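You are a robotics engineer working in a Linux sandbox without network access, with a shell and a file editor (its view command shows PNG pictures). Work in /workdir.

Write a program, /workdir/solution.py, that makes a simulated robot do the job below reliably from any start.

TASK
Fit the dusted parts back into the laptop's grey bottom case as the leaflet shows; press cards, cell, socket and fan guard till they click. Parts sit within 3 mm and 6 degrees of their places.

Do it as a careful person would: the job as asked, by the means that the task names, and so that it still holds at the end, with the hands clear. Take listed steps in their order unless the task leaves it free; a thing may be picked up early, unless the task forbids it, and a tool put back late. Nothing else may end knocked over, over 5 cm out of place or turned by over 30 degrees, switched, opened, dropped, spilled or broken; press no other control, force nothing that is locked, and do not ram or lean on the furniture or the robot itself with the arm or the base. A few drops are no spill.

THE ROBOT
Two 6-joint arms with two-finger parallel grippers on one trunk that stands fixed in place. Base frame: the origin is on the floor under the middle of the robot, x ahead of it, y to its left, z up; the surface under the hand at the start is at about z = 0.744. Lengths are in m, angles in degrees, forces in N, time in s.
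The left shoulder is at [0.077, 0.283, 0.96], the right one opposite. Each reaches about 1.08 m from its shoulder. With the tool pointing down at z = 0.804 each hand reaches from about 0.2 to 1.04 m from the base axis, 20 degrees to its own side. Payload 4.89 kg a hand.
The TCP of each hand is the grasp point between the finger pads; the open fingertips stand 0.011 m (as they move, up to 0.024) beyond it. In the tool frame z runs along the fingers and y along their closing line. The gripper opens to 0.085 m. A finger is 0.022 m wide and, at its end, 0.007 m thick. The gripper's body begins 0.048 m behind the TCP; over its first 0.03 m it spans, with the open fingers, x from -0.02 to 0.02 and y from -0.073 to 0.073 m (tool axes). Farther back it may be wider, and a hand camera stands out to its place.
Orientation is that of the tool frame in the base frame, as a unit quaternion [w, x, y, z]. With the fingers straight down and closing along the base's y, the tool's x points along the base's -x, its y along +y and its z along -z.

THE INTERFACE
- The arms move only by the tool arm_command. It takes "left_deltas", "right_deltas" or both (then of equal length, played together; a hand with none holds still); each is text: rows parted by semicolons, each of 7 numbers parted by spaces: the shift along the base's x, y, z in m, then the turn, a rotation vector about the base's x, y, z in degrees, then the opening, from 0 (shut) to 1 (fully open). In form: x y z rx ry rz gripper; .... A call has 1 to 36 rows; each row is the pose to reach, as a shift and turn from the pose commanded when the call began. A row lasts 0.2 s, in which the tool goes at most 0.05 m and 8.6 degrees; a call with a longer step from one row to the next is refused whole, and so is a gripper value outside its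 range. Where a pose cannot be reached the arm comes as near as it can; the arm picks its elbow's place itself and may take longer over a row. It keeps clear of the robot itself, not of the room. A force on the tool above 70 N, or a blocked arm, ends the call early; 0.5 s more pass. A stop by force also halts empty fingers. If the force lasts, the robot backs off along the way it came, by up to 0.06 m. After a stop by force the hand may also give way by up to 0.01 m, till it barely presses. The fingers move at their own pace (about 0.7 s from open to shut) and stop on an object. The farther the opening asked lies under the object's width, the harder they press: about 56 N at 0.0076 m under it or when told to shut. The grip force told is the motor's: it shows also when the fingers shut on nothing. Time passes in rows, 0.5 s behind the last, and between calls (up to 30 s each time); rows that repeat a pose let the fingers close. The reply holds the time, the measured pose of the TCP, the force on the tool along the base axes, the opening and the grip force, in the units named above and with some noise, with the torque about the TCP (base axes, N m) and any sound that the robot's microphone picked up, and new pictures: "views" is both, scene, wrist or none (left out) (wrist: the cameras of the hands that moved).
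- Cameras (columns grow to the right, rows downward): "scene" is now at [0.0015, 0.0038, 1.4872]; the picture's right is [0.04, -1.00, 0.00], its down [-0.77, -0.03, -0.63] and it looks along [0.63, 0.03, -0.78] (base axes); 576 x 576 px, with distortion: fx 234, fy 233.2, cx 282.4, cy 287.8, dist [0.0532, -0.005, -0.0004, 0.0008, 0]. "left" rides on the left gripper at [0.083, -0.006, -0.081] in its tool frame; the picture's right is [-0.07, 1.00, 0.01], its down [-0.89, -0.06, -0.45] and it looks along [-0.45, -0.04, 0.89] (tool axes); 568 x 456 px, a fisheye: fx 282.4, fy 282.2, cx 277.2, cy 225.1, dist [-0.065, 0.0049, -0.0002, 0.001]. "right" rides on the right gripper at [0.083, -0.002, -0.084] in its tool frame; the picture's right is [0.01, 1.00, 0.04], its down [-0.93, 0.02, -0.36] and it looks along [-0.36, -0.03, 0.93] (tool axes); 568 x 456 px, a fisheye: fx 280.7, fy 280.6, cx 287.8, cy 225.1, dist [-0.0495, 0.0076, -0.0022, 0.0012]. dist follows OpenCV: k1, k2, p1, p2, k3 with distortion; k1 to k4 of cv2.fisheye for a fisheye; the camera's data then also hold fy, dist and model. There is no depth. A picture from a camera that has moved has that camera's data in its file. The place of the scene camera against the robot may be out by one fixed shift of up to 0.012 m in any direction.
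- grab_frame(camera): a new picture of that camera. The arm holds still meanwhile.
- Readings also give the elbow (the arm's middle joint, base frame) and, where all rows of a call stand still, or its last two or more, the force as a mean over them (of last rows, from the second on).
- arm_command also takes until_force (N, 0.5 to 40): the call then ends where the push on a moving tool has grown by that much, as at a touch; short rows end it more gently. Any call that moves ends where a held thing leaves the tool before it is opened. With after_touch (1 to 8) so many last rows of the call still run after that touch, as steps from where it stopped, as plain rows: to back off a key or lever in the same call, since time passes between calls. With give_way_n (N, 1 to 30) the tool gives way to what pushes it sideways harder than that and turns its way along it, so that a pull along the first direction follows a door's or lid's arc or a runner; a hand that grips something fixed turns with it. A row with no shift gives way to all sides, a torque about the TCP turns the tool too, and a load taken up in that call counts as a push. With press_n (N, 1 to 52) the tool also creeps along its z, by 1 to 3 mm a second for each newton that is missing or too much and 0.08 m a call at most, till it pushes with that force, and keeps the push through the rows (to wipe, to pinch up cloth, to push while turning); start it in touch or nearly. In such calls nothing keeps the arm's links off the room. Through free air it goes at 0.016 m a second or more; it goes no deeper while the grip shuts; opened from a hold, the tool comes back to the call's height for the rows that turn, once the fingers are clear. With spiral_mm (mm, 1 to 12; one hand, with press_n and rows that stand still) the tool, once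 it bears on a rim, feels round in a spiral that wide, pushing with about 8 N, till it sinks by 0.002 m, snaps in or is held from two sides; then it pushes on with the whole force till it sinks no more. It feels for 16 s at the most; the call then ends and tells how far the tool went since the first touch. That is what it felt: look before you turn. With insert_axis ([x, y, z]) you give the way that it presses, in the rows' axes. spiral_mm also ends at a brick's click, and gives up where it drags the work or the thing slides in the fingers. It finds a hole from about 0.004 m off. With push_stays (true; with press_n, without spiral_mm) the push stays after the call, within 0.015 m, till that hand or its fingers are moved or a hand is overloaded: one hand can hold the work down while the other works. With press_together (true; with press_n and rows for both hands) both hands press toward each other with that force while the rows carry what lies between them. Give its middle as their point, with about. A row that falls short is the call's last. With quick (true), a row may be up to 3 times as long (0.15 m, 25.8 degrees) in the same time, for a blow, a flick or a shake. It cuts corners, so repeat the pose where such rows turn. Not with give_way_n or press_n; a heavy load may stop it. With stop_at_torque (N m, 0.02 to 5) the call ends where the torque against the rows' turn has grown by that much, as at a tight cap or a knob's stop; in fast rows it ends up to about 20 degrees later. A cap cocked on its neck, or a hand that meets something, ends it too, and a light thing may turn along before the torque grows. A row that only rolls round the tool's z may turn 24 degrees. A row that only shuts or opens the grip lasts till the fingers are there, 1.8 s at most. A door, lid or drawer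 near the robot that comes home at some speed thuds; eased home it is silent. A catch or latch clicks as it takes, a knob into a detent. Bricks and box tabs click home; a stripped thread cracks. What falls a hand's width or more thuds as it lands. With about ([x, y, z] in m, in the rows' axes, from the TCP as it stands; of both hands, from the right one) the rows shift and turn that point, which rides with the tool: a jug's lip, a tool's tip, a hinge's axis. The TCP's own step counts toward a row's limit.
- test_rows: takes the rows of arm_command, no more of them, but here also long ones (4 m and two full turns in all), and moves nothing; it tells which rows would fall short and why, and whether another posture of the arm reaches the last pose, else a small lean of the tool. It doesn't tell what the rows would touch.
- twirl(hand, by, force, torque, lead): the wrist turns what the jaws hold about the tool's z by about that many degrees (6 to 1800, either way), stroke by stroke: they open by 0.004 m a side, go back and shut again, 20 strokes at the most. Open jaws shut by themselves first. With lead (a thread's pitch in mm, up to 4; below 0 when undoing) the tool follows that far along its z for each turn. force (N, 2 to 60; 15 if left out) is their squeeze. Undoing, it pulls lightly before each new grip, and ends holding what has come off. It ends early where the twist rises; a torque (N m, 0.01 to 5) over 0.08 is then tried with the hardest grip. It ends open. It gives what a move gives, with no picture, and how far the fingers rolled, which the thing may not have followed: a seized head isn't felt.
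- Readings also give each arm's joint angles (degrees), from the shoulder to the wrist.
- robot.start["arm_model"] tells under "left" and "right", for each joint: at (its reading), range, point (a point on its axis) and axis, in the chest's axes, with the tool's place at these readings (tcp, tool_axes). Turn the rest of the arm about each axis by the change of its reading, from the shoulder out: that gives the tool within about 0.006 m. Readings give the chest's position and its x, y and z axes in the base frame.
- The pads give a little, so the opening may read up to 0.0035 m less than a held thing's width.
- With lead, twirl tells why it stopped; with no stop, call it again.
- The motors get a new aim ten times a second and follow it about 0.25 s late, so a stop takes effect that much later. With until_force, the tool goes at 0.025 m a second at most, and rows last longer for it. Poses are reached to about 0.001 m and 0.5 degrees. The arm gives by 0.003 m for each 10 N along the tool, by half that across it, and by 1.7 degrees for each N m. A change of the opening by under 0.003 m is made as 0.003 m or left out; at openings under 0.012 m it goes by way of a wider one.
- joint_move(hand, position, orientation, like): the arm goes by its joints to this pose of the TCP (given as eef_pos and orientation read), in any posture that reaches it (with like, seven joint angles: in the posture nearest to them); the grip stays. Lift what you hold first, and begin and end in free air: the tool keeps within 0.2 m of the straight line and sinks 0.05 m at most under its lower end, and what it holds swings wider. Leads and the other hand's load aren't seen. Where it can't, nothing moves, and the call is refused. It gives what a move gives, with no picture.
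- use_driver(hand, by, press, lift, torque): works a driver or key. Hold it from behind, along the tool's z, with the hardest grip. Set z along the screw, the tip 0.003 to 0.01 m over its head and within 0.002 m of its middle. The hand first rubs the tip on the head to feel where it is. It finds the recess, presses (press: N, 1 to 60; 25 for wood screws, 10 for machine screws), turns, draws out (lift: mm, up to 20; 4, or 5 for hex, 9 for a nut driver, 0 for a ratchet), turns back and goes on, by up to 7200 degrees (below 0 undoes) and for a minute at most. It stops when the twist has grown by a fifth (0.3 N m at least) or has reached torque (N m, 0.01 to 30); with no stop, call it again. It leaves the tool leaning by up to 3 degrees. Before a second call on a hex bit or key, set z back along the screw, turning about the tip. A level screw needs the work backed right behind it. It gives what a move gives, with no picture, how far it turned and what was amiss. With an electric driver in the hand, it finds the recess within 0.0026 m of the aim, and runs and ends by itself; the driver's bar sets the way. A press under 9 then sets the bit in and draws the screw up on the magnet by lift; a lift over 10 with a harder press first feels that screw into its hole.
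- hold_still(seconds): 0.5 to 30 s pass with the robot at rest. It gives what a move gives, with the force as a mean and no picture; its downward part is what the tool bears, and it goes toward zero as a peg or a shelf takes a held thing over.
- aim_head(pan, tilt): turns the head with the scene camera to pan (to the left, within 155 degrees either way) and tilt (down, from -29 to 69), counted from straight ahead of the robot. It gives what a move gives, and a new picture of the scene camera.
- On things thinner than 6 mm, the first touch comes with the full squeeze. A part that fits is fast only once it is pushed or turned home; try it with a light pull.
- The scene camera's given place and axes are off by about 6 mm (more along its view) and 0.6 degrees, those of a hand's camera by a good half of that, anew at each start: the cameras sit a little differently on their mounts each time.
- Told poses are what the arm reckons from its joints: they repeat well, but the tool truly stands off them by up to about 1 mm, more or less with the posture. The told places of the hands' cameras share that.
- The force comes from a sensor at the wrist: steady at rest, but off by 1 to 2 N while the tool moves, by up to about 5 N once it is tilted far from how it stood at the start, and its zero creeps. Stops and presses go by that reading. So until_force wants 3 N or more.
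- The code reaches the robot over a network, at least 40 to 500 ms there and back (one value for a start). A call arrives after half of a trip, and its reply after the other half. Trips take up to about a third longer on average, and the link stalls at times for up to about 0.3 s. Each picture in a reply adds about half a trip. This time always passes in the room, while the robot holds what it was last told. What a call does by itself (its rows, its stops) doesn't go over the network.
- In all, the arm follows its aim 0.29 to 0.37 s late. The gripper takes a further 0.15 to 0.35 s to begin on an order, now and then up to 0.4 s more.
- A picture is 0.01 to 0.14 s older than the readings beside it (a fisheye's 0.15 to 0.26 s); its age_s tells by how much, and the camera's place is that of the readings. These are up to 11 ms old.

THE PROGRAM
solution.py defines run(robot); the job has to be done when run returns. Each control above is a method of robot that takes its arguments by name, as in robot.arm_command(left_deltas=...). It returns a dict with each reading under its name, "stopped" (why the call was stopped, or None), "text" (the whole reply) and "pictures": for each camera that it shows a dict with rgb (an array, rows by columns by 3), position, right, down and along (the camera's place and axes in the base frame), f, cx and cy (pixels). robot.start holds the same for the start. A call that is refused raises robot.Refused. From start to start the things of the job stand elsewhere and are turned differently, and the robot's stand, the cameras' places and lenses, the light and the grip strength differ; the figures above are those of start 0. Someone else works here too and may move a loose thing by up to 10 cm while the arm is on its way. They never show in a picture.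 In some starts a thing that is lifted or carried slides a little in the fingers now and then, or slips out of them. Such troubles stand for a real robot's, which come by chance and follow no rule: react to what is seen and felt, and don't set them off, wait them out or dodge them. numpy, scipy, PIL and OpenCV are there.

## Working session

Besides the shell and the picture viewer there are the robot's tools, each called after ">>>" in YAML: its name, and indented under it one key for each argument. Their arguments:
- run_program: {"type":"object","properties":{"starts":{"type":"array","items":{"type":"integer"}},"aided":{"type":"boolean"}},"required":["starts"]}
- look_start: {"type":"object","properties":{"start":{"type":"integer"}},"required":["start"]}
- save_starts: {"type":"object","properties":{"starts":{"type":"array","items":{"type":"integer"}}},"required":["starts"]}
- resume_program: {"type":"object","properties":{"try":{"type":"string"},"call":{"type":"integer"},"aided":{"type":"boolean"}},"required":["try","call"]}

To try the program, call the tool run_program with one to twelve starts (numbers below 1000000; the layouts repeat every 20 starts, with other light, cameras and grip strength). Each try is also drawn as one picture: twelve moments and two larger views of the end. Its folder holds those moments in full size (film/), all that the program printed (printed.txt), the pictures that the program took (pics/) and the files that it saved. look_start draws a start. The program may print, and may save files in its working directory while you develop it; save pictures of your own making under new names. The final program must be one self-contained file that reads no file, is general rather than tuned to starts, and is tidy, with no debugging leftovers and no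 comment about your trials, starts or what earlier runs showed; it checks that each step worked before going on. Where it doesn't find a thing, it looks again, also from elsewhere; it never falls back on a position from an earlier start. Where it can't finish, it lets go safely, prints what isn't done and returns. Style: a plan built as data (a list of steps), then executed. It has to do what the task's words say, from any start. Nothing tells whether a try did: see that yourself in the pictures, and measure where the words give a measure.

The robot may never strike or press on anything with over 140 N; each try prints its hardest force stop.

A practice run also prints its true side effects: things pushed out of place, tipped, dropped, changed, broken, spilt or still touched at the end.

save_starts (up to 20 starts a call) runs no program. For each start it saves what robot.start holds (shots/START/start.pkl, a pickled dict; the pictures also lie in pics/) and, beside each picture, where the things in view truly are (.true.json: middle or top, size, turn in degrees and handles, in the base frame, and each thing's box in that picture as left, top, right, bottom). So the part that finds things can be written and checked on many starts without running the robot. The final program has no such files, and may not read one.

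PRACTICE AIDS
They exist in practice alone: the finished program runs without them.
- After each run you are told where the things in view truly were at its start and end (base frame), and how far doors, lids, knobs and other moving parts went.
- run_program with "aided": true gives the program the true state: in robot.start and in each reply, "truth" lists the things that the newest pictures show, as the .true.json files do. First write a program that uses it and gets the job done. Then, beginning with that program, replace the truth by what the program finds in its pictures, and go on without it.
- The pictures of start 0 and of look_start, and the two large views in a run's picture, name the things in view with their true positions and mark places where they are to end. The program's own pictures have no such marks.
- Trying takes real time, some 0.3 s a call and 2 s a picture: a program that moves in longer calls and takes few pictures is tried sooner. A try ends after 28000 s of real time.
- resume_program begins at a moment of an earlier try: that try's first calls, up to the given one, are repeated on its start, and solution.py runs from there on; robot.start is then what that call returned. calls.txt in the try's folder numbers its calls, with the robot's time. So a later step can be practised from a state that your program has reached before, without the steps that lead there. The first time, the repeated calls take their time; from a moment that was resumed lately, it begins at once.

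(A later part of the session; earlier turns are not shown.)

```bash
cd /workdir/src; cat p1*.py p2_*.py p2x*.py
```

```text
"""Fits the parts of a stripped laptop back into its bottom case.

Every part is described as a few coloured solids. The hand cameras find a part by these colours and
measure its pose by these edges. PLAN lists the leaflet's steps; Job carries them out and checks each.
Lengths are in millimetres, angles in degrees, poses are 4 x 4 matrices.
"""
import copy
import itertools
from collections import namedtuple
from dataclasses import dataclass
from functools import cached_property, lru_cache, partial

import cv2
import numpy as np
from scipy.optimize import least_squares
from scipy.spatial.transform import Rotation


# ---------------------------------------------------------------------------------------- geometry

def frame(x=0.0, y=0.0, z=0.0, yaw=0.0, pitch=0.0, roll=0.0):
    angles = np.radians([yaw, pitch, roll])
    (cy, cp, cr), (sy, sp, sr) = np.cos(angles), np.sin(angles)
    return np.array([[cy * cp, cy * sp * sr - sy * cr, cy * sp * cr + sy * sr, x],
                     [sy * cp, sy * sp * sr + cy * cr, sy * sp * cr - cy * sr, y],
                     [-sp, cp * sr, cp * cr, z], [0, 0, 0, 1]])


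def nudge(change):
    """The poses for six-vectors of a shift and a rotation vector."""
    change = np.array(change, float)
    pose = np.zeros(change.shape[:-1] + (4, 4))
    pose[..., :3, :3] = Rotation.from_rotvec(change[..., 3:], degrees=True).as_matrix()
    pose[..., :3, 3] = change[..., :3]
    pose[..., 3, 3] = 1
    return pose


def offset(origin, pose):
    """The six-vector that leads from one pose to another, in the axes of the first."""
    step = inv(origin) @ pose
    return np.r_[step[:3, 3], Rotation.from_matrix(step[:3, :3]).as_rotvec(degrees=True)]


def apply(pose, points):
    return np.asarray(points) @ np.swapaxes(pose[..., :3, :3], -1, -2) + (
        pose[:3, 3] if pose.ndim == 2 else pose[:, None, :3, 3])


def raised(pose, height):
    return frame(z=height) @ pose


def yaw_of(pose):
    return np.degrees(np.arctan2(-pose[0, 1], pose[1, 1]))


def tilt_of(pose):
    return np.degrees(np.arccos(min(1.0, abs(pose[2, 2]))))


def levelled(pose):
    return frame(*pose[:3, 3], yaw_of(pose))


def corners(middle, width, depth):
    return middle + np.array([(-1, -1, 0), (1, -1, 0), (1, 1, 0), (-1, 1, 0)]) * (width / 2, depth / 2, 0)


def ring(radius, count):
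    return [(radius * np.cos(angle), radius * np.sin(angle)) for angle in np.arange(count) * 2 * np.pi / count]


def wrap(angle):
    return (angle + 180) % 360 - 180


def ramp(value, low, high):
    return np.interp(value, (low, high), (0, 1))


def norm(vectors):
    return np.linalg.norm(vectors, axis=-1)


def unit(vectors):
    return vectors / (norm(vectors)[..., None] + 1e-12)


def cheapest(options):
    return min(options, key=lambda option: option[0])[1]


inv = np.linalg.inv
DOWN = frame(pitch=180)


# ------------------------------------------------------------------------------------------ shapes

COLOURS = {
    "any": (np.nan,) * 3, "black": (36, 36, 36), "dark": (62, 62, 62), "grey": (120, 120, 122),
    "steel": (165, 165, 165), "light": (185, 185, 185), "white": (220, 220, 215),
    "green": (58, 105, 58), "blue": (65, 110, 180), "red": (190, 60, 75), "gold": (200, 165, 85),
    "yellow": (215, 170, 45), "copper": (195, 130, 70), "tray": (85, 125, 170),
}
NAMES = list(COLOURS)
BARE_TRAY = NAMES.index("tray")
RGB = np.array(list(COLOURS.values()), np.float32)
FLANK_SHADE = np.array([0.85 if name in ("steel", "gold", "copper") else 0.5 for name in NAMES])


@dataclass
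class Solid:
    """An upright prism over a convex outline that runs anticlockwise."""
    outline: np.ndarray
    bottom: float
    top: float
    colour: str
    sharp: bool = True


def prism(outline, z, colour, sharp=True):
    """z is (bottom, top), or one height for a flat mark."""
    bottom, top = z if np.ndim(z) else (z, z)
    return [Solid(np.array(outline, float), bottom, top, colour, sharp)]


def box(x, y, width, depth, z, colour, sharp=True):
    """Boxes at every pairing of the x and y given."""
    rim = corners(0, width, depth)[:, :2]
    return [prism(rim + at, z, colour, sharp)[0] for at in itertools.product(np.ravel(x), np.ravel(y))]


def disc(x, y, diameter, z, colour, sharp=True):
    count = int(np.clip(diameter * 1.2, 8, 32))
    rim = np.array(ring(diameter / 2 / np.cos(np.pi / count), count))
    return [prism(rim + at, z, colour, sharp)[0] for at in itertools.product(np.ravel(x), np.ravel(y))]


def bar(start, end, width, z, colour):
    start, end = np.array(start, float), np.array(end, float)
    side = unit(end - start)[::-1] * (-width / 2, width / 2)
    return prism([start - side, end - side, end + side, start + side], z, colour)


def brackets(x, y, width, depth, leg, z, colour, wall=2.0):
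    """Four corner brackets round a part of this width and depth."""
    width, depth, sides = width + 0.8, depth + 0.8, np.array([-0.5, 0.5])
    return (box(x + sides * (width + wall), y + sides * (depth + wall - leg), wall, leg + wall, z, colour, False)
            + box(x + sides * (width - leg), y + sides * (depth + wall), leg, wall, z, colour, False))


class Shape:
    """A rigid thing made of solids, with its origin under its middle. It looks the same from above in folds turns."""

    def __init__(self, name, *groups, folds=1):
        self.name, self.folds = name, folds
        self.solids = [solid for group in groups for solid in group]
        self.colour = np.array([NAMES.index(solid.colour) for solid in self.solids])
        self.top = np.array([solid.top + 1e-3 * (n + 1) for n, solid in enumerate(self.solids)])
        rims = np.vstack([solid.outline for solid in self.solids])
        self.low, self.high = rims.min(0), rims.max(0)
        self.radius = norm(rims).max()
        self.height = self.top.max()
        self.hull = np.array(list(itertools.product(*zip((*self.low, 0), (*self.high, self.height)))))
        self.extent = np.hypot(self.radius, max(self.height, *(-solid.bottom for solid in self.solids)))
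        planes, self.first_plane, edges = [], [], []
        spacing = np.clip(self.radius / 18, 1.5, 4.5)
        for n, solid in enumerate(self.solids):
            self.first_plane.append(len(planes))
            planes += [(0, 0, 1, self.top[n]), (0, 0, -1, -solid.bottom)]
            for start, end in zip(solid.outline, np.roll(solid.outline, -1, 0)):
                way = unit(end - start)
                planes.append((way[1], -way[0], 0, way[1] * start[0] - way[0] * start[1]))
                count = max(1, round(norm(end - start) / spacing))
                edges += [(*(start + (end - start) * (k + 0.5) / count), solid.top, *way, 0, n)
                          for k in range(count) if solid.sharp]
        self.planes = np.array(planes, np.float32)
        edges = np.reshape(edges, (-1, 7))
        self.edge_points, self.edge_ways, self.edge_solid = edges[:, :3], edges[:, 3:6], edges[:, 6].astype(int)

    def cast(self, eye, points):
        """For rays from the eye through the points: how far they get, and the solid they meet (or -1)."""
        slope = self.planes[:, :3] @ np.float32(unit(points - eye)).T + np.float32(1e-12)
        cross = np.float32(self.planes[:, 3] - self.planes[:, :3] @ eye)[:, None] / slope
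        spans = list(zip(self.first_plane, self.first_plane[1:] + [len(slope)]))
        entries, exits = np.where(slope < 0, cross, 0), np.where(slope > 0, cross, np.inf)
        enter = np.array([entries[a:b].max(0) for a, b in spans])
        leave = np.array([exits[a:b].min(0) for a, b in spans])
        enter[enter > leave] = np.inf
        depth = enter.min(0)
        return depth, np.where(np.isfinite(depth), enter.argmin(0), -1)

    def edges_seen(self, eye, among):
        """The edge samples that show from the eye, and the change of colour across each (NaN: unknown)."""
        points, solids = self.edge_points[among], self.edge_solid[among]
        across = unit(np.cross(points - eye, self.edge_ways[among]))
        shows, shades, colours = False, [], []
        for side in (-0.35, 0.35):
            depth, solid = self.cast(eye, points + side * across)
            depth = np.where(solid < 0, 0, depth)
            shows = shows | ((solid == solids) & (abs(depth - norm(points - eye)) < 1.5))
            flank = eye[2] + depth * unit(points + side * across - eye)[:, 2] < self.top[solid] - 0.02
            colours.append(np.where(solid < 0, 0, self.colour[solid]))
            shades.append(RGB[colours[-1]] * np.where(flank, FLANK_SHADE[colours[-1]], 1)[:, None])
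        change = shades[1] - shades[0]
        shows &= ~(norm(change) < 5) & (colours[0] + colours[1] > 0)
        return among[shows], across[shows], change[shows]

    @cached_property
    def outline(self):
        """A few plain edge samples of the view from above."""
        among, _, change = self.edges_seen(np.array([0, 0, 30 * self.radius]), np.arange(len(self.edge_solid)))
        among = among[~(norm(change) < 60)]
        return np.random.default_rng(0).permutation(among)[:int(40 + self.radius)]

    @cached_property
    def patches(self):
        """Points on the upper faces and their colours; small patches get more than their share."""
        rng = np.random.default_rng(0)
        eye = np.array([0, 0, 30 * self.radius])
        aims = np.c_[rng.uniform(self.low, self.high, (3000, 2)), np.zeros(3000)]
        depth, solid = self.cast(eye, aims)
        colour = np.where(solid < 0, 0, self.colour[solid])
        for shift in ((0.8, 0.8, 0), (-0.8, -0.8, 0)):
            beside = self.cast(eye, aims + shift)[1]
            colour[(beside < 0) | (self.colour[beside] != colour)] = 0
        chosen = np.concatenate([np.flatnonzero(colour == c)[:round(np.sqrt((colour == c).mean()) * (25 + self.radius / 2))]
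                                 for c in range(1, len(NAMES))])
        return eye + depth[chosen, None] * unit(aims[chosen] - eye), colour[chosen]

    @cached_property
    def surround(self):
        """Points on a ring just outside the shape."""
        rim = corners((*(self.low + self.high) / 2, 0), *self.high - self.low + 9)
        return np.linspace(rim, np.roll(rim, 1, 0), 5, endpoint=False).reshape(-1, 3)


# ------------------------------------------------------------------------------------------- grips

WIDE = 85.0
FINGER_WIDTH = 22.0
FINGER_GAP = 6.0        # how much wider than a part the fingers open to take it
RELEASE_GAP = 4.0       # and to let go of it
FIRM_SQUEEZE = 7.0      # how far under a part's width they are told to close,
LIGHT_SQUEEZE = 2.8     # and while they could still ride up on a thin part and jam it against its support
BEVEL = 2.4             # the pads end short of the fingertips,
EDGE_LEAN = 24          # so thin edges are taken with a corner of the pads


def fingertip(opening):
    """How far the fingertips stand beyond the TCP."""
    return np.sqrt(57.5 ** 2 - (opening / 2 - 5.5) ** 2) - 33


def gripper_shape(opening):
    """What the fingers hide, in the tool frame."""
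    tip, sides = fingertip(opening), np.array([-1, 1])
    return Shape("gripper", box(0, sides * (opening / 2 + 7.5), 24, 16, (tip - 45, tip + 1), "any", False),
                 box(0, sides * (opening / 2 + 19), 42, 42, (-75, tip - 38), "any", False),
                 box(0, 0, 44, 120, (-75, -38), "any", False))


@lru_cache
def hand_room(width, gap):
    """Points round the room that the hand needs to open by a gap from this width, in the tool frame."""
    across = np.linspace(-FINGER_WIDTH / 2, FINGER_WIDTH / 2, 10)
    points = [*itertools.product((-20, 20), np.linspace(-1, 1, 12) * (width / 2 + 30), [fingertip(width) - 38]),
              *itertools.product((-52, 52), (-30, 0, 30), (-78, -110))]
    for out in np.arange(1.2, 14 + gap / 2, 2.2):
        end = fingertip(width) - 4 * (out > 7.1 + gap / 2)
        rim = [(x, end) for x in across] + [(x, end - up) for x in across[[0, -1]] for up in range(3, 19, 3)]
        points += [(x, side * (width / 2 + out), z) for x, z in rim for side in (-1, 1)]
    return np.array(points)


@dataclass(frozen=True)
class Grip:
    """Two faces of a part that the fingers can pinch, or a place to press on, in the part's axes."""
    at: tuple               # the middle between the faces' upper edges
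    across: float           # the heading of the closing line
    width: float = 0.0
    bite: float = 0.0       # how far the fingertips go below the upper edges
    play: float = 0.0       # how far the fingers may go along the faces
    cost: float = 0.0
    lean: float = 0.0       # the lean that suits it best
    inset: float = 0.4      # where the middle lies under leaning fingers: 0 at their lowest corner, 1 where they leave it

    def depth(self, lean):
        """How far the fingers' lowest corner goes below the upper edges."""
        return self.bite + min(FINGER_WIDTH / 2 * np.sin(np.radians(abs(lean))), self.bite / 4)

    def spare_depth(self, lean):
        """How much higher the fingers may stop and still hold."""
        return self.depth(lean) - np.interp(abs(lean), (16, 22), (2.5, 1.2))

    def tool(self, lean=0, slide=0.0, cant=0):
        """The tool's pose. It leans about the closing line, slides along the faces and cants across them."""
        angle, depth = np.radians(abs(lean)), self.depth(lean)
        along, rise = FINGER_WIDTH / 2 * np.cos(angle), FINGER_WIDTH / 2 * np.sin(angle)
        overhang = max(0.0, along - self.inset * depth / (np.tan(angle) + 1e-9)) + BEVEL * ramp(abs(lean), 16, 21)
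        return (frame(*self.at, self.across - 90, 0, cant) @ frame(slide + np.sign(lean) * overhang, 0, rise - depth, 0, -lean)
                @ DOWN @ frame(z=-fingertip(self.width)))


def by_edges(width, depth, top, costs=(0, 0)):
    """The two grips on a thin plate."""
    return (Grip((0, 0, top), 0, width, 3.1, depth / 4, costs[0], EDGE_LEAN),
            Grip((0, 0, top), 90, depth, 3.1, width / 4, costs[1], EDGE_LEAN))


def on_top(top, opening=0.0):
    return Grip((0, 0, top), 0, opening), Grip((0, 0, top), 90, opening)


class Part(Shape):
    """A shape to be handled.

    press tells where to push it till it clicks. mark holds points of a light patch on the one side that
    tells its like turns apart. fallen holds the shapes that it shows when it lies on another face; each
    of these comes nearer to upright when it is rolled about its x by roll. least is the score from which
    it counts as seen; test gives a factor from 0 to 1 on that score.
    """

    def __init__(self, name, *groups, grips, folds=1, press=(), mark=None, fallen=(), roll=0, least=0.44, test=None):
        super().__init__(name, *groups, folds=folds)
        self.grips, self.press, self.mark, self.fallen, self.roll = grips, press, mark, fallen, roll
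        self.least = least
        self.test = test or (lambda pose, pictures: 1 - tilt_of(pose) / 300 * bool(roll))
        self.like_turns = [frame(yaw=yaw) for yaw in range(0, 360, 360 // folds if mark is None else 360)]
```

```bash
cd /workdir/src; cat p3*.py p4*.py
```

```text
# ------------------------------------------------------------------------------------------- parts

def pins(places, z):
    return [solid for x, y in places for solid in disc(x, y, 8.9, (0, z), "light") + disc(x, y, 3, (z, 8), "gold", False)]


def eyelets(places):
    return [solid for x, y in places for solid in disc(x, y, 9, 1.6, "gold") + disc(x, y, 4.3, 1.6, "any")]


def card_slot(x, y, width, depth):
    return (box(x, y, width - 4.4, depth - 6.3, (1.6, 3.6), "dark")
            + box(x, y - depth / 2 - 2.3, width - 10, 4, (1.6, 4.2), "white")
            + brackets(x, y, width, depth, 5, (1.6, 6.2), "white"))


def card_back(name, width, depth, top, colour, least=0.44):
    return [Part(name + ", upside down", box(0, 0, width, depth, (0, top), colour),
                 box(0, 0, width - 5, depth - 7, (top, top + 0.6), "black", colour != "black"),
                 grips=by_edges(width, depth, top), folds=2, roll=108, least=least)]


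def block(name, width, depth, height, colour, *marks, least=0.56, **options):
    """A part that has fallen over and shows as a plain block."""
    grips = Grip((0, 0, height), 0, width, 5, play=7), Grip((0, 0, height), 90, depth, 5, play=7)
    return Part(name, box(0, 0, width, depth, (0, height), colour), *marks, grips=grips, roll=90, least=least, **options)


def roundness(pose, pictures):
    """How much faster the colour changes across the cell's rim than along it."""
    if tilt_of(pose) > 55:      # edge-on, any line would pass for it
        return 0.0
    points = apply(pose, np.insert(np.vstack([ring(radius, 64) for radius in range(8, 13)]), 2, 3, 1))
    rims = [picture.tones(points).reshape(-1, 64, 3) for picture in pictures]
    return max(norm(np.diff(rim, axis=0)).mean() / (norm(np.diff(rim, axis=1)).mean() + 1e-4) for rim in rims)


def shows_plus(pose, pictures):
    """Whether the cell shows its plus sign: four dark spots on a ring near its middle."""
    for picture, middle in itertools.product(pictures, [(0, 0)] + ring(0.8, 6) + ring(1.6, 12)):
        points = apply(pose @ frame(*middle, 3), np.insert(ring(2.2, 24), 2, 0, 1))
        waves = abs(np.fft.rfft(picture.tones(points)[:, 0]))
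        if waves[4] > max(0.33, 1.5 * waves[[2, 3, 5, 6]].max()):
            return True
    return False


def shows_tube(pose, pictures):
    """How well copper shows all along the heat pipe; its plate alone looks the same both ways round."""
    points = apply(pose, np.insert(np.vstack(np.linspace(PIPE_BENDS[:3], PIPE_BENDS[1:4], 8)), 2, 12.5, 1))
    matches = np.concatenate([likeness(picture.tones(points), NAMES.index("copper"), shade=0.9)[picture.shows(points)]
                              for picture in pictures])
    return ramp((matches.sum() + 1) / (len(matches) + 1), 0.2, 0.4)


def shows_ends(length, height, pose, pictures):
    """How well a dark bar stands out at both ends, which a gap or a shadow doesn't."""
    def contrast(picture, end):
        inner, outer = (apply(pose, corners((end * (length / 2 + out), 0, height), 1.4, 5)) for out in (-3, 3))
        return np.median(picture.tones(outer)[:, 0]) - np.median(picture.tones(inner)[:, 0])

    return ramp(min(max(contrast(picture, end) for picture in pictures) for end in (-1, 1)), 0.05, 0.3)


TABLE_TOP, TRAY_FLOOR, TRAY_RIM, FOAM_TOP = -10.5, -4.5, -1.5, 5.0      # over the case's floor
CASE_SIZE = np.array([330, 228])
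TRAY = Shape("tray", box(0, -42, 850, 340, 0, "tray"), box(0, 0, *CASE_SIZE, 0, "grey"))
CASE = Shape(
    "case", box(0, 0, 400, 252, TRAY_FLOOR, "tray", False), box(0, 0, 325.8, 223.8, (TRAY_FLOOR, 0), "grey"),
    box((-164, 164), 0, 2.2, 228, (TRAY_FLOOR, 7), "grey"), box(0, (-113, 113), 330, 2.2, (TRAY_FLOOR, 7), "grey"),
    box((-68, -43, 12, 52, 92), (15, 75), 9.8, 21.8, (0, 2.1), "light"), box(148, 36, 9.8, 21.8, (0, 2.1), "light"),
    box(-124, 98, 57.7, 11.7, (0, 1.1), "light"), box(range(-154, -92, 4), 109.5, 2.2, 3, 0.1, "black"),
    pins([(-75, 97), (99, 62), (-38, 1), (127, 12), (127, 60)], 2.1),
    box(-54, -17.5, 26, 5, (0, 4), "white"), box(50.5, -50, 5, 42, (0, 4), "black"))
FITTINGS = Shape(
    "fittings", box(0, -42, 850, 340, TRAY_FLOOR, "tray"), brackets(0, 0, *CASE_SIZE, 30, 3, "white", wall=4),
    box((-423, 423), -42, 5, 340, TRAY_RIM, "tray"), box(0, (-210, 126), 850, 5, TRAY_RIM, "tray"),
    *[brackets(*bay, 5, "grey") for bay in ((-124, 52, 54, 54, 10), (141, 93, 18, 14, 5), (-54, -49, 200, 54, 10),
                                            (105, -50, 100, 70, 10), (-112, -97, 56, 16, 5), (112, -99, 56, 16, 5))])

HEAT_SINK = (-32, -30, 12.4)
MAINBOARD = Part(
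    "mainboard", box(0, 0, 190, 110, (0, 1.6), "green"), eyelets([(-87, 47), (87, 12), (-50, -49)]),
    box(-55, 22, 35.9, 35.9, (1.6, 3.6), "white"), brackets(-55, 22, 35, 35, 7.5, (1.6, 7), "white"),
    disc(-55, (-4, 48), 6.7, (1.6, 7.6), "gold"), disc(-55, (-4, 48), 3, (7.6, 15), "steel", False),
    card_slot(22, 32, 68, 30), card_slot(22, -24, 68, 30), card_slot(-72, -32, 30, 27), card_slot(79, -24, 22, 42),
    disc(79, 37, 23, (1.6, 3.2), "dark"), brackets(79, 37, 20, 20, 4.5, (1.6, 6), "dark"),
    box(-32, -30, 18, 26, (1.6, 10), "dark", False), box(np.linspace(-40.4, -23.6, 7), -30, 1.2, 26, (10, 12.4), "steel"),
    grips=(Grip(HEAT_SINK, 90, 26, 7.5), Grip(HEAT_SINK, 0, 18, 5, cost=8)))
PROCESSOR = Part(
    "processor", box(0, 0, 35, 35, (0, 3), "green"), box(0, 0, 14.8, 10.9, (3, 3.8), "steel"),
    prism([(-17, -17), (-10.2, -17), (-17, -10.2)], 3.1, "yellow"), grips=by_edges(35, 35, 3),
    fallen=[Part("processor, upside down", box(0, 0, 35, 35, (0, 2.6), "green", False), box(0, 0, 33, 33, (2.6, 3.8), "yellow"),
                 grips=by_edges(35, 35, 2.6), folds=4, roll=108)])
FAN = Part(
    "fan", box(0, 0, 54, 54, (0, 9.5), "dark"), disc(0, 0, 47.5, 9.5, "black"),
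    disc(0, 0, 18.3, 9.5, "grey"), disc(0, 0, 13.7, 9.5, "light"), folds=4, mark=np.linspace((-20, 27, 6), (20, 27, 6), 21),
    grips=(Grip((0, 0, 9.5), 90, 54, 5.5, play=10), Grip((0, 0, 9.5), 0, 54, 5, play=10, cost=4)))
GUARD = Part(
    "fan guard", box(0, 0, 58, 58, (4, 5), "steel"), disc(0, 0, 33.3, 5, "any"), folds=4, press=on_top(5, 38), least=0.58,
    grips=(Grip((0, 0, 5), 90, 58, 5, play=10), Grip((0, 0, 5), 0, 58, 4.7, play=10, cost=4)))
PIPE_BENDS = [(-62.6, 25), (-1.5, 25), (8, 19.5), (16.3, 3.3), (25.5, -1), (56.3, -1)]
PIPE = Part(
    "heat pipe", box(-34.3, 25, 57.7, 13.9, (0, 10.4), "any", False),
    box(46.4, -1, 12.1, 61.8, (8.8, 9.8), "steel"), disc(46.4, (-27, 25), 4.5, 9.8, "any"),
    box(46.4, -1, 29.9, 29.9, (8.8, 10.4), "copper"),
    *[bar(start, end, 8, (10.4, 12.5), "copper") for start, end in zip(PIPE_BENDS, PIPE_BENDS[1:])], least=0.36, test=shows_tube,
    grips=(Grip((-22, 25, 10.4), 90, 14, 4.7, play=8), Grip((46.4, -1, 9.8), 90, 62, 5, play=4, cost=22)))
MEMORY = Part(
    "memory card", box(0, 0, 68, 30, (0, 2), "blue"), box(0, -13.45, 63, 3, 2, "gold"),
    box((-24, -9, 9, 24), 2, 11.3, 13.3, (2, 2.4), "black"), grips=by_edges(68, 30, 2, (8, 0)), press=on_top(2.4),
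    fallen=card_back("memory card", 68, 30, 2, "blue"))
CELL_GRIPS = [Grip((0, 0, 2.6), across, 20, 4.6, inset=0.13) for across in (0, 90)]
CELL = Part(
    "cell", disc(0, 0, 19.6, (0, 3), "steel"), folds=24, grips=CELL_GRIPS, press=on_top(3), least=0.35,
    test=lambda *view: ramp(roundness(*view), 1.8, 2.7) * shows_plus(*view),
    fallen=[Part("cell, upside down", disc(0, 0, 20, (0, 2), "steel"), folds=24, grips=CELL_GRIPS, roll=114, least=0.4,
                 test=lambda *view: np.interp(roundness(*view), (1.8, 2.1, 3.6), (0, 0.63, 1)) * (not shows_plus(*view)))])
FLASH = Part(
    "flash card", box(0, 0, 22, 42, (0, 2), "black"), box(0, -19.4, 18, 3, 2, "gold"), box(0, 8, 15, 17, (2, 3), "white"),
    grips=by_edges(22, 42, 2), press=on_top(3), fallen=card_back("flash card", 22, 42, 2, "black", 0.5))
WIRELESS = Part(
    "wireless card", box(0, 0, 30, 27, (0, 2), "red"), box(0, -12, 26, 3, 2, "gold"), box(0, 2, 22, 17, (2, 3), "steel"),
    grips=by_edges(30, 27, 2), press=on_top(3), fallen=card_back("wireless card", 30, 27, 2, "red"))
SOCKET = Part(
    "socket", box(-6, 0, 6, 13.9, (0, 12), "yellow"), box(3, 0, 12, 14, (0, 12), "steel"), press=on_top(12), least=0.54,
    grips=(Grip((0, 0, 12), 0, 18, 6, play=7), Grip((0, 0, 12), 90, 14, 6, play=7, cost=4)),
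    fallen=[block("socket, on its left side", 18, 12, 14, "yellow", box(3, 1, 12, 10, 14, "steel")),
            block("socket, on its right side", 18, 12, 14, "yellow", box(-3, 1, 12, 10, 14, "steel")),
            block("socket, on its back", 14, 12, 18, "yellow", box(0, 1, 14, 10, 18, "steel")),
            block("socket, on its front", 14, 12, 18, "yellow", folds=2),
            block("socket, upside down", 18, 14, 12, "yellow", folds=2)])
PORTS = Part(
    "port board", box(0, 0, 36, 62, (0, 1.6), "green"), eyelets([(-10, -24), (-10, 24)]),
    box(9, (-11, 11), 16.9, 13.9, (1.6, 9.1), "steel"),
    grips=(Grip((9, 0, 9.1), 90, 36, 5.5), Grip((9, 0, 9.1), 0, 17, 5, cost=5)))
DISK = Part(
    "disk", box(2.5, 0, 95, 69.8, (0, 7), "light"), box(-47.5, 0, 5, 69.8, (0, 7), "dark"),
    box(28.2, -19.9, 8, 8, 7, "dark"), box(0, 0, 3.7, 25.8, (7, 18.8), "blue"), grips=(Grip((0, 0, 18.8), 0, 4, 9.5),))
BATTERY = Part(
    "battery", box(0, 0, 199.6, 53.6, (0, 11.5), "black"), box(-48, -2, 80.2, 36.2, 12.2, "white"),
    box(0, 24.9, 24.1, 4.6, 12.2, "gold"), grips=(Grip((0, 0, 11.5), 90, 54, 6.5, play=24),))
SPEAKER = Part(
    "speaker", box(0, 0, 55.5, 15.5, (0, 10), "black"), box(0, 0, 30.1, 11.1, (10, 10.5), "grey"),
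    disc((-22, 22), 0, 6.6, (10, 10.5), "blue"), folds=2,
    test=lambda pose, pictures: tilt_of(pose) < 25 or shows_ends(56, 10, pose, pictures),
    grips=(Grip((0, 0, 10), 0, 56, 5, play=7), Grip((0, 0, 10), 90, 16, 4.5, play=14, cost=8)),
    fallen=[block("speaker, on its side", 56, 10.2, 15.6, "black", folds=2, mark=[(-22, 5.3, 8), (22, 5.3, 8)],
                  test=partial(shows_ends, 56, 15.6)),
            block("speaker, upside down", 56, 15.6, 10.5, "black", folds=2, test=partial(shows_ends, 56, 10.5))])


# ------------------------------------------------------------------------------------------ vision

def tone(rgb):
    """Log brightness and two log colour ratios; shadows change only the first."""
    mix = np.float32([[1 / 3, 1, -0.5], [1 / 3, -1, -0.5], [1 / 3, 0, 1]])
    return np.log(np.float32(rgb) + 15) @ mix


def sample(image, pixels):
    pixels = np.float32(pixels)
    return cv2.remap(image, pixels[..., 0], pixels[..., 1], cv2.INTER_LINEAR, borderMode=cv2.BORDER_REPLICATE)


class Lens:
    """What has been learnt about a camera: how it really sits, and its colour cast."""

    def __init__(self):
        self.mount = np.eye(4)
        self.gain = np.ones(3, np.float32)


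class Picture:
    """hand is the pose of the tool that carries the camera; riders are the (shape, pose on the tool) in front of it."""

    def __init__(self, data, lens, hand=None, riders=()):
        self.rgb, self.lens, self.hand, self.riders = np.asarray(data["rgb"]), lens, hand, list(riders)
        self.fisheye = data.get("model") == "fisheye"
        self.focal = np.array([data["f"], data.get("fy", data["f"])])
        self.middle = np.array([data["cx"], data["cy"]])
        self.dist = np.array(data.get("dist", np.zeros(5)), float)
        self.told = np.eye(4)
        self.told[:3, :3] = Rotation.from_matrix(np.array([data["right"], data["down"], data["along"]]).T).as_matrix()
        self.told[:3, 3] = np.array(data["position"]) * 1000

    @property
    def pose(self):
        return self.told @ self.lens.mount

    @property
    def eye(self):
        return self.pose[:3, 3]

    def in_tool_frame(self):
        other = copy.copy(self)
        other.told, other.hand = inv(self.hand) @ self.told, np.eye(4)
        return other

    def project(self, points):
        local, k = apply(inv(self.pose), points), self.dist
        if self.fisheye:
            out = np.hypot(local[..., 0], local[..., 1]) + 1e-9
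            angle = np.arctan2(out, local[..., 2])
            flat = local[..., :2] * (angle * np.polyval([*k[::-1], 1], angle ** 2) / out)[..., None]
        else:
            flat = np.clip(local[..., :2] / np.maximum(local[..., 2:], 1), -2, 2)
            flat = flat * np.polyval([k[4], k[1], k[0], 1], norm(flat) ** 2)[..., None]
        return flat * self.focal + self.middle

    def inside(self, pixels):
        size = np.array(self.rgb.shape[1::-1])
        framed = np.all((pixels > 4) & (pixels < size - 5), -1)
        return framed & (norm(pixels - self.middle) < 0.47 * size[0]) if self.fisheye else framed

    def shows(self, points, covers=()):
        """Which points are in the picture, and not behind the fingers or the other (shape, pose) covers."""
        shown = self.inside(self.project(points))
        for shape, pose in [*((shape, self.hand @ pose) for shape, pose in self.riders), *covers]:
            eye, local = apply(inv(pose), self.eye), apply(inv(pose), points)
            near = shown & (norm(np.cross(unit(local - eye), eye)) < shape.extent)
            if near.any():
                shown[near] = shape.cast(eye, local[near])[0] > norm(local[near] - eye)
        return shown

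    def smoothed(self, blur):
        return cv2.GaussianBlur(np.float32(self.rgb), (0, 0), blur) * self.lens.gain

    @cached_property
    def image(self):
        return self.smoothed(0.6)

    def tones(self, points):
        return tone(sample(self.image, self.project(points)[None])[0])

    def flattened(self, places):
        """The picture as it falls on a grid of places, and which of them show."""
        coarse = places[2::4, 2::4]
        shown = np.uint8(self.shows(coarse.reshape(-1, 3))).reshape(coarse.shape[:2])
        shrink = norm(places[0, 1] - places[0, 0]) * self.focal[0] / (self.eye[2] - places[0, 0, 2])
        image = sample(self.smoothed(max(0.3, 0.3 * shrink)), self.project(places))
        return image, cv2.resize(shown, places.shape[1::-1]) > 0


def level_grid(pose, size, pitch):
    x, y = (np.arange(-side / 2, side / 2, pitch) for side in np.broadcast_to(size, 2))
    return apply(pose, np.dstack(np.broadcast_arrays(x, y[:, None], 0)))


def likeness(tones, colour, shade=0.25):
    """From 0 to 1: how well tones go with the colours of these numbers, allowing for shade and gloss."""
    wanted = tone(RGB)[colour]
    hue, seen = wanted[..., 1:], tones[..., 1:]
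    fullness = np.clip(np.sum(seen * hue, -1) / (np.sum(hue * hue, -1) + 1e-6), 0.6, 1.4)
    hue_error = norm(seen - fullness[..., None] * hue) / (0.14 + 0.1 * norm(hue))
    light_error = np.maximum(abs(tones[..., 0] - wanted[..., 0]) - shade, 0) / 0.4
    return np.exp(-0.5 * (hue_error ** 2 + light_error ** 2))


class Overview:
    """A view from straight above, stitched from pictures, in which to search for shapes."""

    def __init__(self, pictures, pose, size, pitch):
        self.pictures, self.pose, self.pitch = pictures, pose, pitch
        self.places = level_grid(pose, size, pitch)
        total, weights = 0, 1e-30
        for picture in pictures:
            image, shown = picture.flattened(self.places)
            weight = (shown * unit(picture.eye - self.places)[..., 2] ** 40)[..., None]
            total, weights = total + weight * image, weights + weight
        shown = cv2.erode(np.uint8(weights > 1e-25), np.ones((3, 3)))
        self.image = np.float32(total / weights)
        tones = tone(self.image)
        self.colours = [None] + [np.float32(likeness(tones, colour) * shown) for colour in range(1, len(NAMES))]
        slopes = cv2.Scharr(tones, -1, 1, 0, scale=1 / 16) + 1j * cv2.Scharr(tones, -1, 0, 1, scale=1 / 16)
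        grain = shown * np.sum(slopes ** 2, 2) / (np.sum(abs(slopes) ** 2, 2) + 0.15 ** 2)
        self.edges = []
        for heading in np.arange(12) * np.pi / 12:
            match = np.float32(np.maximum(-(grain * np.exp(-2j * heading)).real, 0) ** 2)
            self.edges.append((match + 2 * cv2.dilate(match, np.ones((3, 3)))) / 3)

    def search(self, shape, count=4, slant=0):
        """The likeliest level poses of the shape, as (score, pose), the best first.

        Bare tray round it counts in favour. At a slant it may mirror anything, so then its colours don't count.
        """
        points, colours = shape.patches
        rim, ways = shape.edge_points[shape.outline], shape.edge_ways[shape.outline]
        margin, span = int(norm(shape.surround).max() / self.pitch) + 2, shape.radius / self.pitch
        stride = 1 if span < 14 else 2
        rows, columns = self.places.shape[:2]
        colour_maps = {colour: np.pad(self.colours[colour], margin) for colour in (*set(colours), BARE_TRAY)}
        edge_maps = [np.pad(edges, margin) for edges in self.edges]

        def summed(layers, places):
            total = np.zeros(self.places[::stride, ::stride].shape[:2], np.float32)
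            for layer, (x, y, _) in zip(layers, np.round(places / self.pitch).astype(int) + margin):
                total += layer[y:y + rows:stride, x:x + columns:stride]
            return total / len(places)

        def share(colour, places):
            return summed(itertools.repeat(colour_maps[colour]), places)

        found = []
        for yaw in np.linspace(0, 360, 4 * max(6, round(span / 2 + 1)), endpoint=False):
            turn = frame(yaw=yaw, pitch=slant)
            headings = np.round(np.degrees(np.arctan2(*apply(turn, ways).T[1::-1])) / 15).astype(int) % 12
            score = np.sqrt(summed([edge_maps[heading] for heading in headings], apply(turn, rim)))
            score *= 0.8 + 0.2 * share(BARE_TRAY, apply(turn, shape.surround))
            for colour in () if slant else set(colours):
                score *= (share(colour, apply(turn, points[colours == colour])) + 0.02) ** float(np.mean(colours == colour) / 2)
            for _ in range(count):
                _, best, _, (column, row) = cv2.minMaxLoc(score)
                found.append((best, self.places[row * stride, column * stride], yaw))
                cv2.circle(score, (column, row), int(span / stride / 2) + 1, 0, -1)
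        chosen = []
        for score, place, yaw in sorted(found, key=lambda entry: -entry[0]):
            if all(norm(place - other) > shape.radius / 2 or abs(wrap((yaw - turn) * shape.folds)) > 50 * shape.folds
                   for _, other, turn in chosen) and len(chosen) < count:
                chosen.append((score, place, yaw))
        face = np.median(points[:, 2])
        return [(score, raised(frame(*place, yaw + yaw_of(self.pose)), -face)) for score, place, yaw in chosen]


def edge_candidates(picture, shape, pose, reach, covers):
    """Looks across each visible edge sample for the picture's three best edges within reach (pixels).

    Gives their distances and strengths, and how each distance answers to a nudge of the pose.
    """
    among = np.flatnonzero(picture.shows(apply(pose, shape.edge_points), covers))
    if len(among):
        among, across, change = shape.edges_seen(apply(inv(pose), picture.eye), among)
    if not len(among):
        return np.zeros((0, 3)), np.zeros((0, 3)), np.zeros((0, 6)), among
    points = shape.edge_points[among]
    pixels = picture.project(apply(pose, points))
    flow = np.stack([picture.project(apply(pose, points + 0.1 * axis)) - pixels for axis in np.eye(3)], -1) * 10
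    along = unit(np.einsum("nij,nj->ni", flow, shape.edge_ways[among]))
    normal = along[:, ::-1] * (1, -1)
    normal *= np.sign(np.einsum("ni,nij,nj->n", normal, flow, across))[:, None]
    shift = np.einsum("ni,nij->nj", normal, flow)

    steps = np.arange(-np.ceil(reach) - 1, np.ceil(reach) + 1.1, 0.5)
    line = pixels[:, None] + steps[:, None] * normal[:, None]
    profile = sum(sample(picture.image, line + side * along[:, None]) for side in (-1.3, 0, 1.3)) / 3
    slope = profile[:, 2:] - profile[:, :-2]
    signed = np.einsum("nsc,nc->ns", slope, unit(np.nan_to_num(change)))
    response = np.where((norm(change) > 55)[:, None], signed, norm(slope))
    before, here, after = response[:, :-2], response[:, 1:-1], response[:, 2:]
    peak = np.where((here > before) & (here >= after) & (here > 0), here, 0)
    place = steps[2:-2] + 0.25 * (after - before) / np.maximum(2 * here - before - after, 1e-6)
    best = np.argsort(-peak, 1)[:, :3]
    peak, place = np.take_along_axis(peak, best, 1), np.take_along_axis(place, best, 1)
    faint = 5 + 0.05 * profile.mean((1, 2))[:, None]
    strength = peak ** 2 / (peak ** 2 + faint ** 2) * np.sqrt(peak / (peak[:, :1] + 1e-6))
    return np.where(peak > 0, place, 0), strength, np.c_[shift, np.radians(np.cross(points, shift))], among


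def fit(shape, pose, pictures, doubt, reach=6.0, covers=(), pivot=None):
    """Fits the shape's edges to the pictures. doubt is how far off the pose may be, per axis of its own or of a pivot.

    Gives the pose, the share of the visible edge samples that lie on an edge, and their number.
    """
    expected, pivot = pose, np.eye(4) if pivot is None else inv(pose) @ pivot
    leverage = np.array([offset(pivot, step @ pivot) for step in nudge(np.eye(6))]) / doubt
    stiffness = leverage @ leverage.T
    for reach in (reach, (reach + 3) / 2.5, 2.5):
        found = [edge_candidates(picture, shape, pose, reach, covers)[:3] for picture in pictures]
        place, strength, answer = (np.vstack(column) for column in zip(*found))
        if len(place) < 8:
            return pose, 0.0, len(place)
        change, strain = np.zeros(6), offset(expected, pose)
        for spread in np.geomspace(reach / 2, max(reach / 6, 0.55), 8):
            belief = strength * np.exp(-0.5 * ((place - (answer @ change)[:, None]) / spread) ** 2)
            belief /= (belief.sum(1, keepdims=True) + 0.4) * spread ** 2 * max(1, len(place) / 60)
            change = np.linalg.solve((answer.T * belief.sum(1)) @ answer + stiffness,
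                                     answer.T @ (belief * place).sum(1) - stiffness @ strain)
        pose = pose @ nudge(change)
    agreement = strength * np.exp(-0.5 * ((place - (answer @ change)[:, None]) / 0.7) ** 2)
    return pose, float(agreement.max(1).mean()), len(place)


def best_fit(fits):
    return max(fits, key=lambda result: result[1])


def colour_match(shape, pose, pictures):
    """From 0 to 1: how well the pictures show all of the shape's colours at this pose."""
    points, colours = apply(pose, shape.patches[0]), shape.patches[1]
    matches = []
    for picture in pictures:
        tones = picture.tones(points)
        tones[:, 0] -= np.clip(np.median((tones - tone(RGB)[colours])[:, 0]), -0.6, 0.3)
        matches.append(likeness(tones, colours))
    kinds, counts = np.unique(colours, return_counts=True)
    best = [np.mean(np.array(matches)[:, colours == kind], 1).max() for kind in kinds]
    return float(np.exp(np.average(np.log(np.maximum(best, 0.02)), weights=counts + counts.mean())))


def measure(shape, rough, pictures, steep=False):
    """The pose of a part that the first picture shows about here, however high and aslant it lies."""
    ray = rough[:3, 3] - pictures[0].eye
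    slants = ring(17, 6) + ring(34, 8) if steep else [(0, 0)] + ring(8, 4) * int(shape.radius > 33)
    heights = (-6, 0, 6) if shape.radius < 100 else (-4, 4, 12, 20)
    starts = [frame(*ray * height / ray[2]) @ rough @ frame(0, 0, 0, 0, *slant) for height in heights for slant in slants]
    fits = sorted((fit(shape, start, pictures, (5, 5, 5, 6, 6, 8), 6 + shape.radius / 20) for start in starts),
                  key=lambda result: -result[1])
    free = best_fit(fit(shape, pose, pictures, (5, 5, 5, 6, 6, 8), 4) for pose, _, _ in fits[:3])
    level = fit(shape, levelled(free[0]), pictures, (5, 5, 5, 0.2, 0.2, 8), 4)
    return level if level[1] > free[1] - 0.025 else free


def calibrate(pictures, spot, size=300, pitch=0.5):
    """Finds how a camera really sits on its hand: rays from two pictures to the same speck must meet."""
    lens, specks, pairs = pictures[0].lens, [], []
    places = level_grid(frame(*spot), size, pitch)
    sift = cv2.SIFT_create(900, contrastThreshold=0.012, enable_precise_upscale=True)
    for picture in pictures:
        image, shown = picture.flattened(places)
        keys, looks = sift.detectAndCompute(np.uint8(np.sqrt(np.clip(image.mean(2), 0, 255) * 255)), np.uint8(shown))
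        specks.append((places[0, 0] + pitch * np.reshape([(*key.pt, 0) for key in keys], (-1, 3)), looks))
    for (i, (first, first_looks)), (j, (second, second_looks)) in itertools.combinations(enumerate(specks), 2):
        if min(len(first), len(second)) > 10 and norm(pictures[i].eye - pictures[j].eye) > 25:
            matches = [(best.distance, best.queryIdx, best.trainIdx)
                       for best, rival in cv2.BFMatcher().knnMatch(first_looks, second_looks, k=2)
                       if best.distance < 0.7 * rival.distance]
            pairs += [(i, j, *first[a], *second[b]) for _, a, b in sorted(matches) if norm(first[a] - second[b]) < 25][:80]
    if len(pairs) < 100:
        return False
    pairs = np.array(pairs)
    told = np.array([picture.told for picture in pictures])[pairs[:, :2].astype(int)]
    poses = told @ lens.mount
    rays = unit(np.einsum("nkij,nki->nkj", poses[..., :3, :3], pairs[:, 2:].reshape(-1, 2, 3) - poses[..., :3, 3]))

    def gaps(mount):
        poses = told @ nudge(mount)
        ways = np.einsum("nkij,nkj->nki", poses[..., :3, :3], rays)
        return np.sum(unit(np.cross(ways[:, 0], ways[:, 1])) * (poses[:, 0, :3, 3] - poses[:, 1, :3, 3]), 1)

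    rough = least_squares(gaps, np.zeros(6), loss="soft_l1", f_scale=0.3)
    result = least_squares(gaps, rough.x, loss="cauchy", f_scale=0.15)
    lens.mount = nudge(result.x)
    return np.median(abs(result.fun)) < 0.6
```

```bash
cd /workdir/src; cat p5*.py p6*.py
```

```text
# -------------------------------------------------------------------------------------------- arms

HAND_LENGTH = 242.3
WRIST_OFFSET = 99.7
BEND_RANGE = -70, 52    # how far the hand may bend sideways towards the forearm without the arm changing its posture
Posture = namedtuple("Posture", "spare_length heading bend roll wrist_height")


class Trouble(Exception):
    """Something didn't go as it should."""


def twist_and_swing(pose):
    """Splits a tool orientation into a turn about the vertical and the lean that is left."""
    turn = Rotation.from_matrix(pose[:3, :3] @ DOWN[:3, :3])
    twist = np.degrees(2 * np.arctan2(*turn.as_quat()[2:]))
    return wrap(twist), (Rotation.from_euler("z", -twist, degrees=True) * turn).as_rotvec(degrees=True)


class Arm:
    def __init__(self, robot, side):
        self.robot, self.side, self.lens = robot, side, Lens()
        self.floor = None       # the height of the case's floor, as this arm reckons it
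        self.clicked = False
        self.note(robot.start)
        self.opening = min(self.width, WIDE)
        self.camera = apply(inv(self.pose), self.picture().eye)
        model = robot.start["arm_model"][side]
        joints, across = np.array(model["point"]) * 1000, np.array(model["axis"][1])
        self.base = joints[0] + np.array(robot.start["chest position"]) * 1000
        self.length = norm(np.cross(np.diff(joints[2:5], axis=0), across)).sum()
        self.sidestep = (joints[6] - joints[0]) @ across

    def note(self, reply):
        self.reply = reply
        self.pose = np.eye(4)
        self.pose[:3, :3] = Rotation.from_quat(np.roll(reply[self.side + "_orientation"], -1)).as_matrix()
        self.pose[:3, 3] = np.array(reply[self.side + "_eef_pos"]) * 1000
        self.width = reply[self.side + "_gripper_width"] * 1000
        self.force = np.array(reply[self.side + "_wrist_force"])
        self.holding = reply[self.side + "_finger_force"] > 8 and self.width > 1
        self.clicked |= any(sound in str(reply.get("heard")) for sound in ("snap", "click"))

    def posture(self, pose):
        wrist = pose[:3, 3] - HAND_LENGTH * pose[:3, 2] - self.base
        heading = np.arctan2(wrist[1], wrist[0]) - np.arcsin(np.clip(self.sidestep / norm(wrist[:2]), -1, 1))
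        across = np.array([-np.sin(heading), np.cos(heading), 0])
        back = unit(np.cross(across, pose[:3, 2]))
        wrist += WRIST_OFFSET * back - (wrist @ across) * across
        bend = -np.sign(self.sidestep) * np.arcsin(np.clip(across @ pose[:3, 2], -1, 1))
        roll = np.arctan2(*(back @ pose[:3, 1::-1]))
        return Posture(self.length - norm(wrist), *np.degrees([heading, bend, roll]), self.base[2] + wrist[2])

    def reaches(self, pose, spare=7):
        posture = self.posture(pose)
        return spare < posture.spare_length < 550 and BEND_RANGE[0] < posture.bend < BEND_RANGE[1] and abs(posture.roll) < 171

    def eased(self, pose, pivot):
        """The pose, leaned back about a point if that brings it within reach."""
        facing = frame(*pivot, self.posture(pose).heading)
        options = (facing @ frame(pitch=-back) @ inv(facing) @ pose for back in range(12))
        return next((option for option in options if self.reaches(raised(option, 20), 5)), pose)

    def way(self, start, end):
        """The start as place, twist and swing, and their change up to the end, turning the way the wrist can go."""
        ends = []
        for pose in (start, end):
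            (twist, swing), posture = twist_and_swing(pose), self.posture(pose)
            joints = posture.heading + posture.roll
            ends.append(np.r_[pose[:3, 3], joints + wrap(twist - joints), swing])
        return ends[0], ends[1] - ends[0]

    def path(self, start, end, stride):
        first, change = self.way(start, end)
        count = int(max(norm(change[:3]) / stride, np.hypot(change[3], 1.2 * norm(change[4:])) / 7.6)) + 1
        steps = np.linspace(first, first + change, count + 1)[1:]
        return [frame(*step[:4]) @ nudge([0, 0, 0, *step[4:]]) @ DOWN for step in steps]

    def move(self, *targets, opening=None, stride=45, rest=0, **options):
        """Goes through the poses and rests so many rows. Gives why it was stopped, or None.

        The rows count from the measured pose, so each move makes up for the error that the last one left.
        """
        self.opening = self.opening if opening is None else float(np.clip(opening, 0, WIDE))
        origin = self.pose
        stops = [origin, *(targets or [origin])]
        poses = [pose for leg in zip(stops, stops[1:]) for pose in self.path(*leg, stride)] + stops[-1:] * rest
        while poses:
            rows = []
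            while poses and len(rows) < 36 and (not rows or norm(rows[-1][3:6]) < 150):
                goal = poses.pop(0)
                turn = Rotation.from_matrix(goal[:3, :3] @ origin[:3, :3].T).as_rotvec(degrees=True)
                rows.append(np.r_[(goal - origin)[:3, 3] / 1000, turn, self.opening / WIDE])
            text = "; ".join(" ".join(f"{value:.6f}" for value in row) for row in rows)
            try:
                self.note(self.robot.arm_command(**{self.side + "_deltas": text}, **options))
            except self.robot.Refused as refusal:
                raise Trouble(refusal) from refusal
            if self.reply["stopped"]:
                return self.reply["stopped"]
            origin = goal
        return None

    def picture(self):
        data = self.robot.grab_frame(camera=self.side)["pictures"][self.side]
        return Picture(data, self.lens, self.pose, [(gripper_shape(self.width), np.eye(4))])

    def viewpoints(self, spot, height, twist, lean, slant):
        """Poses with the camera this high over a spot, and how far each strays from what is asked."""
        ahead = height * np.tan(np.radians(slant))
        bearing = np.degrees(np.arctan2(*(spot - self.base)[1::-1]))
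        for back, turn in itertools.product(range(0, 45, 4), (0, 20, -20, 60, -60, 100, -100, 140, -140)):
            pose = (frame(*spot, bearing, -back) @ frame(yaw=twist + turn - bearing)
                    @ frame(-ahead, 0, height, pitch=-lean) @ DOWN @ frame(*-self.camera))
            yield raised(pose, max(0, spot[2] + 55 - pose[2, 3])), back + abs(turn) / 5

    def hull(self, opening):
        """The outermost points of the hand, in the tool frame."""
        return np.vstack([corners((0, 0, fingertip(opening)), FINGER_WIDTH, opening + 14),
                          corners((0, 0, -48), 40, 146), corners((0, 0, -78), 75, 75),
                          corners((0, 0, -HAND_LENGTH), 110, 110), corners(self.camera + (0, 0, 10), 50, 50)])

    def park(self):
        rest = frame(*self.base + (390, np.sign(self.base[1]) * 130, 40), np.clip(twist_and_swing(self.pose)[0], -100, 100))
        self.move(raised(self.pose, 15), rest @ DOWN)


# -------------------------------------------------------------------------------------------- plan

Stopover = namedtuple("Stopover", "x y yaws")       # a flat place in the case, to take a new grip on a part
BATTERY_BAY = Stopover(-22, -57, range(0, 360, 15))
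BATTERY_LABEL = Stopover(-102, -51, (0, -18, 18, 180, 162, 198))


@dataclass(frozen=True)
class Step:
    part: Part
    host: Shape
    seat: tuple             # where the part's origin belongs on the host
    slack: float = 3.2      # if it stands higher than this, it has come down on a pin or a bracket
    loose: bool = False     # whether it lies open to the end, with nothing to keep it there
    stopover: Stopover = BATTERY_BAY

    @property
    def in_case(self):
        return (PLAN[0].in_case if self.host is MAINBOARD else np.eye(4)) @ frame(*self.seat)

    def sits(self, pose, seat, leeway=1.0):
        """Whether the part at this pose is down in the seat."""
        pose = min((pose @ turn for turn in self.part.like_turns), key=lambda option: norm(offset(seat, option)))
        off, hull = offset(seat, pose), self.part.hull
        high = (apply(inv(seat) @ pose, hull) - hull)[:, 2].max()
        askew = abs(off[5]) * (self.part.folds < 8) / np.clip(110 / self.part.radius, 2.5, 4.5)
        return max(norm(off[:2]) / 2.2, askew, high / self.slack) < leeway


PLAN = [
    Step(MAINBOARD, CASE, (12, 50, 2.1)),
    Step(PROCESSOR, MAINBOARD, (-55, 22, 3.6), slack=2.6),
    Step(FAN, CASE, (-124, 52, 0.5)),
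    Step(GUARD, CASE, (-124, 52, 6.5)),
    Step(PIPE, MAINBOARD, (-101.4, 23, -1), loose=True),
    Step(MEMORY, MAINBOARD, (22, 32, 3.6)),
    Step(MEMORY, MAINBOARD, (22, -24, 3.6)),
    Step(CELL, MAINBOARD, (79, 37, 3.2)),
    Step(FLASH, MAINBOARD, (79, -24, 3.6)),
    Step(WIRELESS, MAINBOARD, (-72, -32, 3.6)),
    Step(SOCKET, CASE, (141, 93, 0)),
    Step(PORTS, CASE, (137, 36, 2.1), loose=True),
    Step(DISK, CASE, (105, -50, 0), loose=True),
    Step(BATTERY, CASE, (-54, -49, 0), loose=True),
    Step(SPEAKER, CASE, (-112, -97, 0.6), loose=True, stopover=BATTERY_LABEL),
    Step(SPEAKER, CASE, (112, -99, 0.6), loose=True, stopover=BATTERY_LABEL),
]
```

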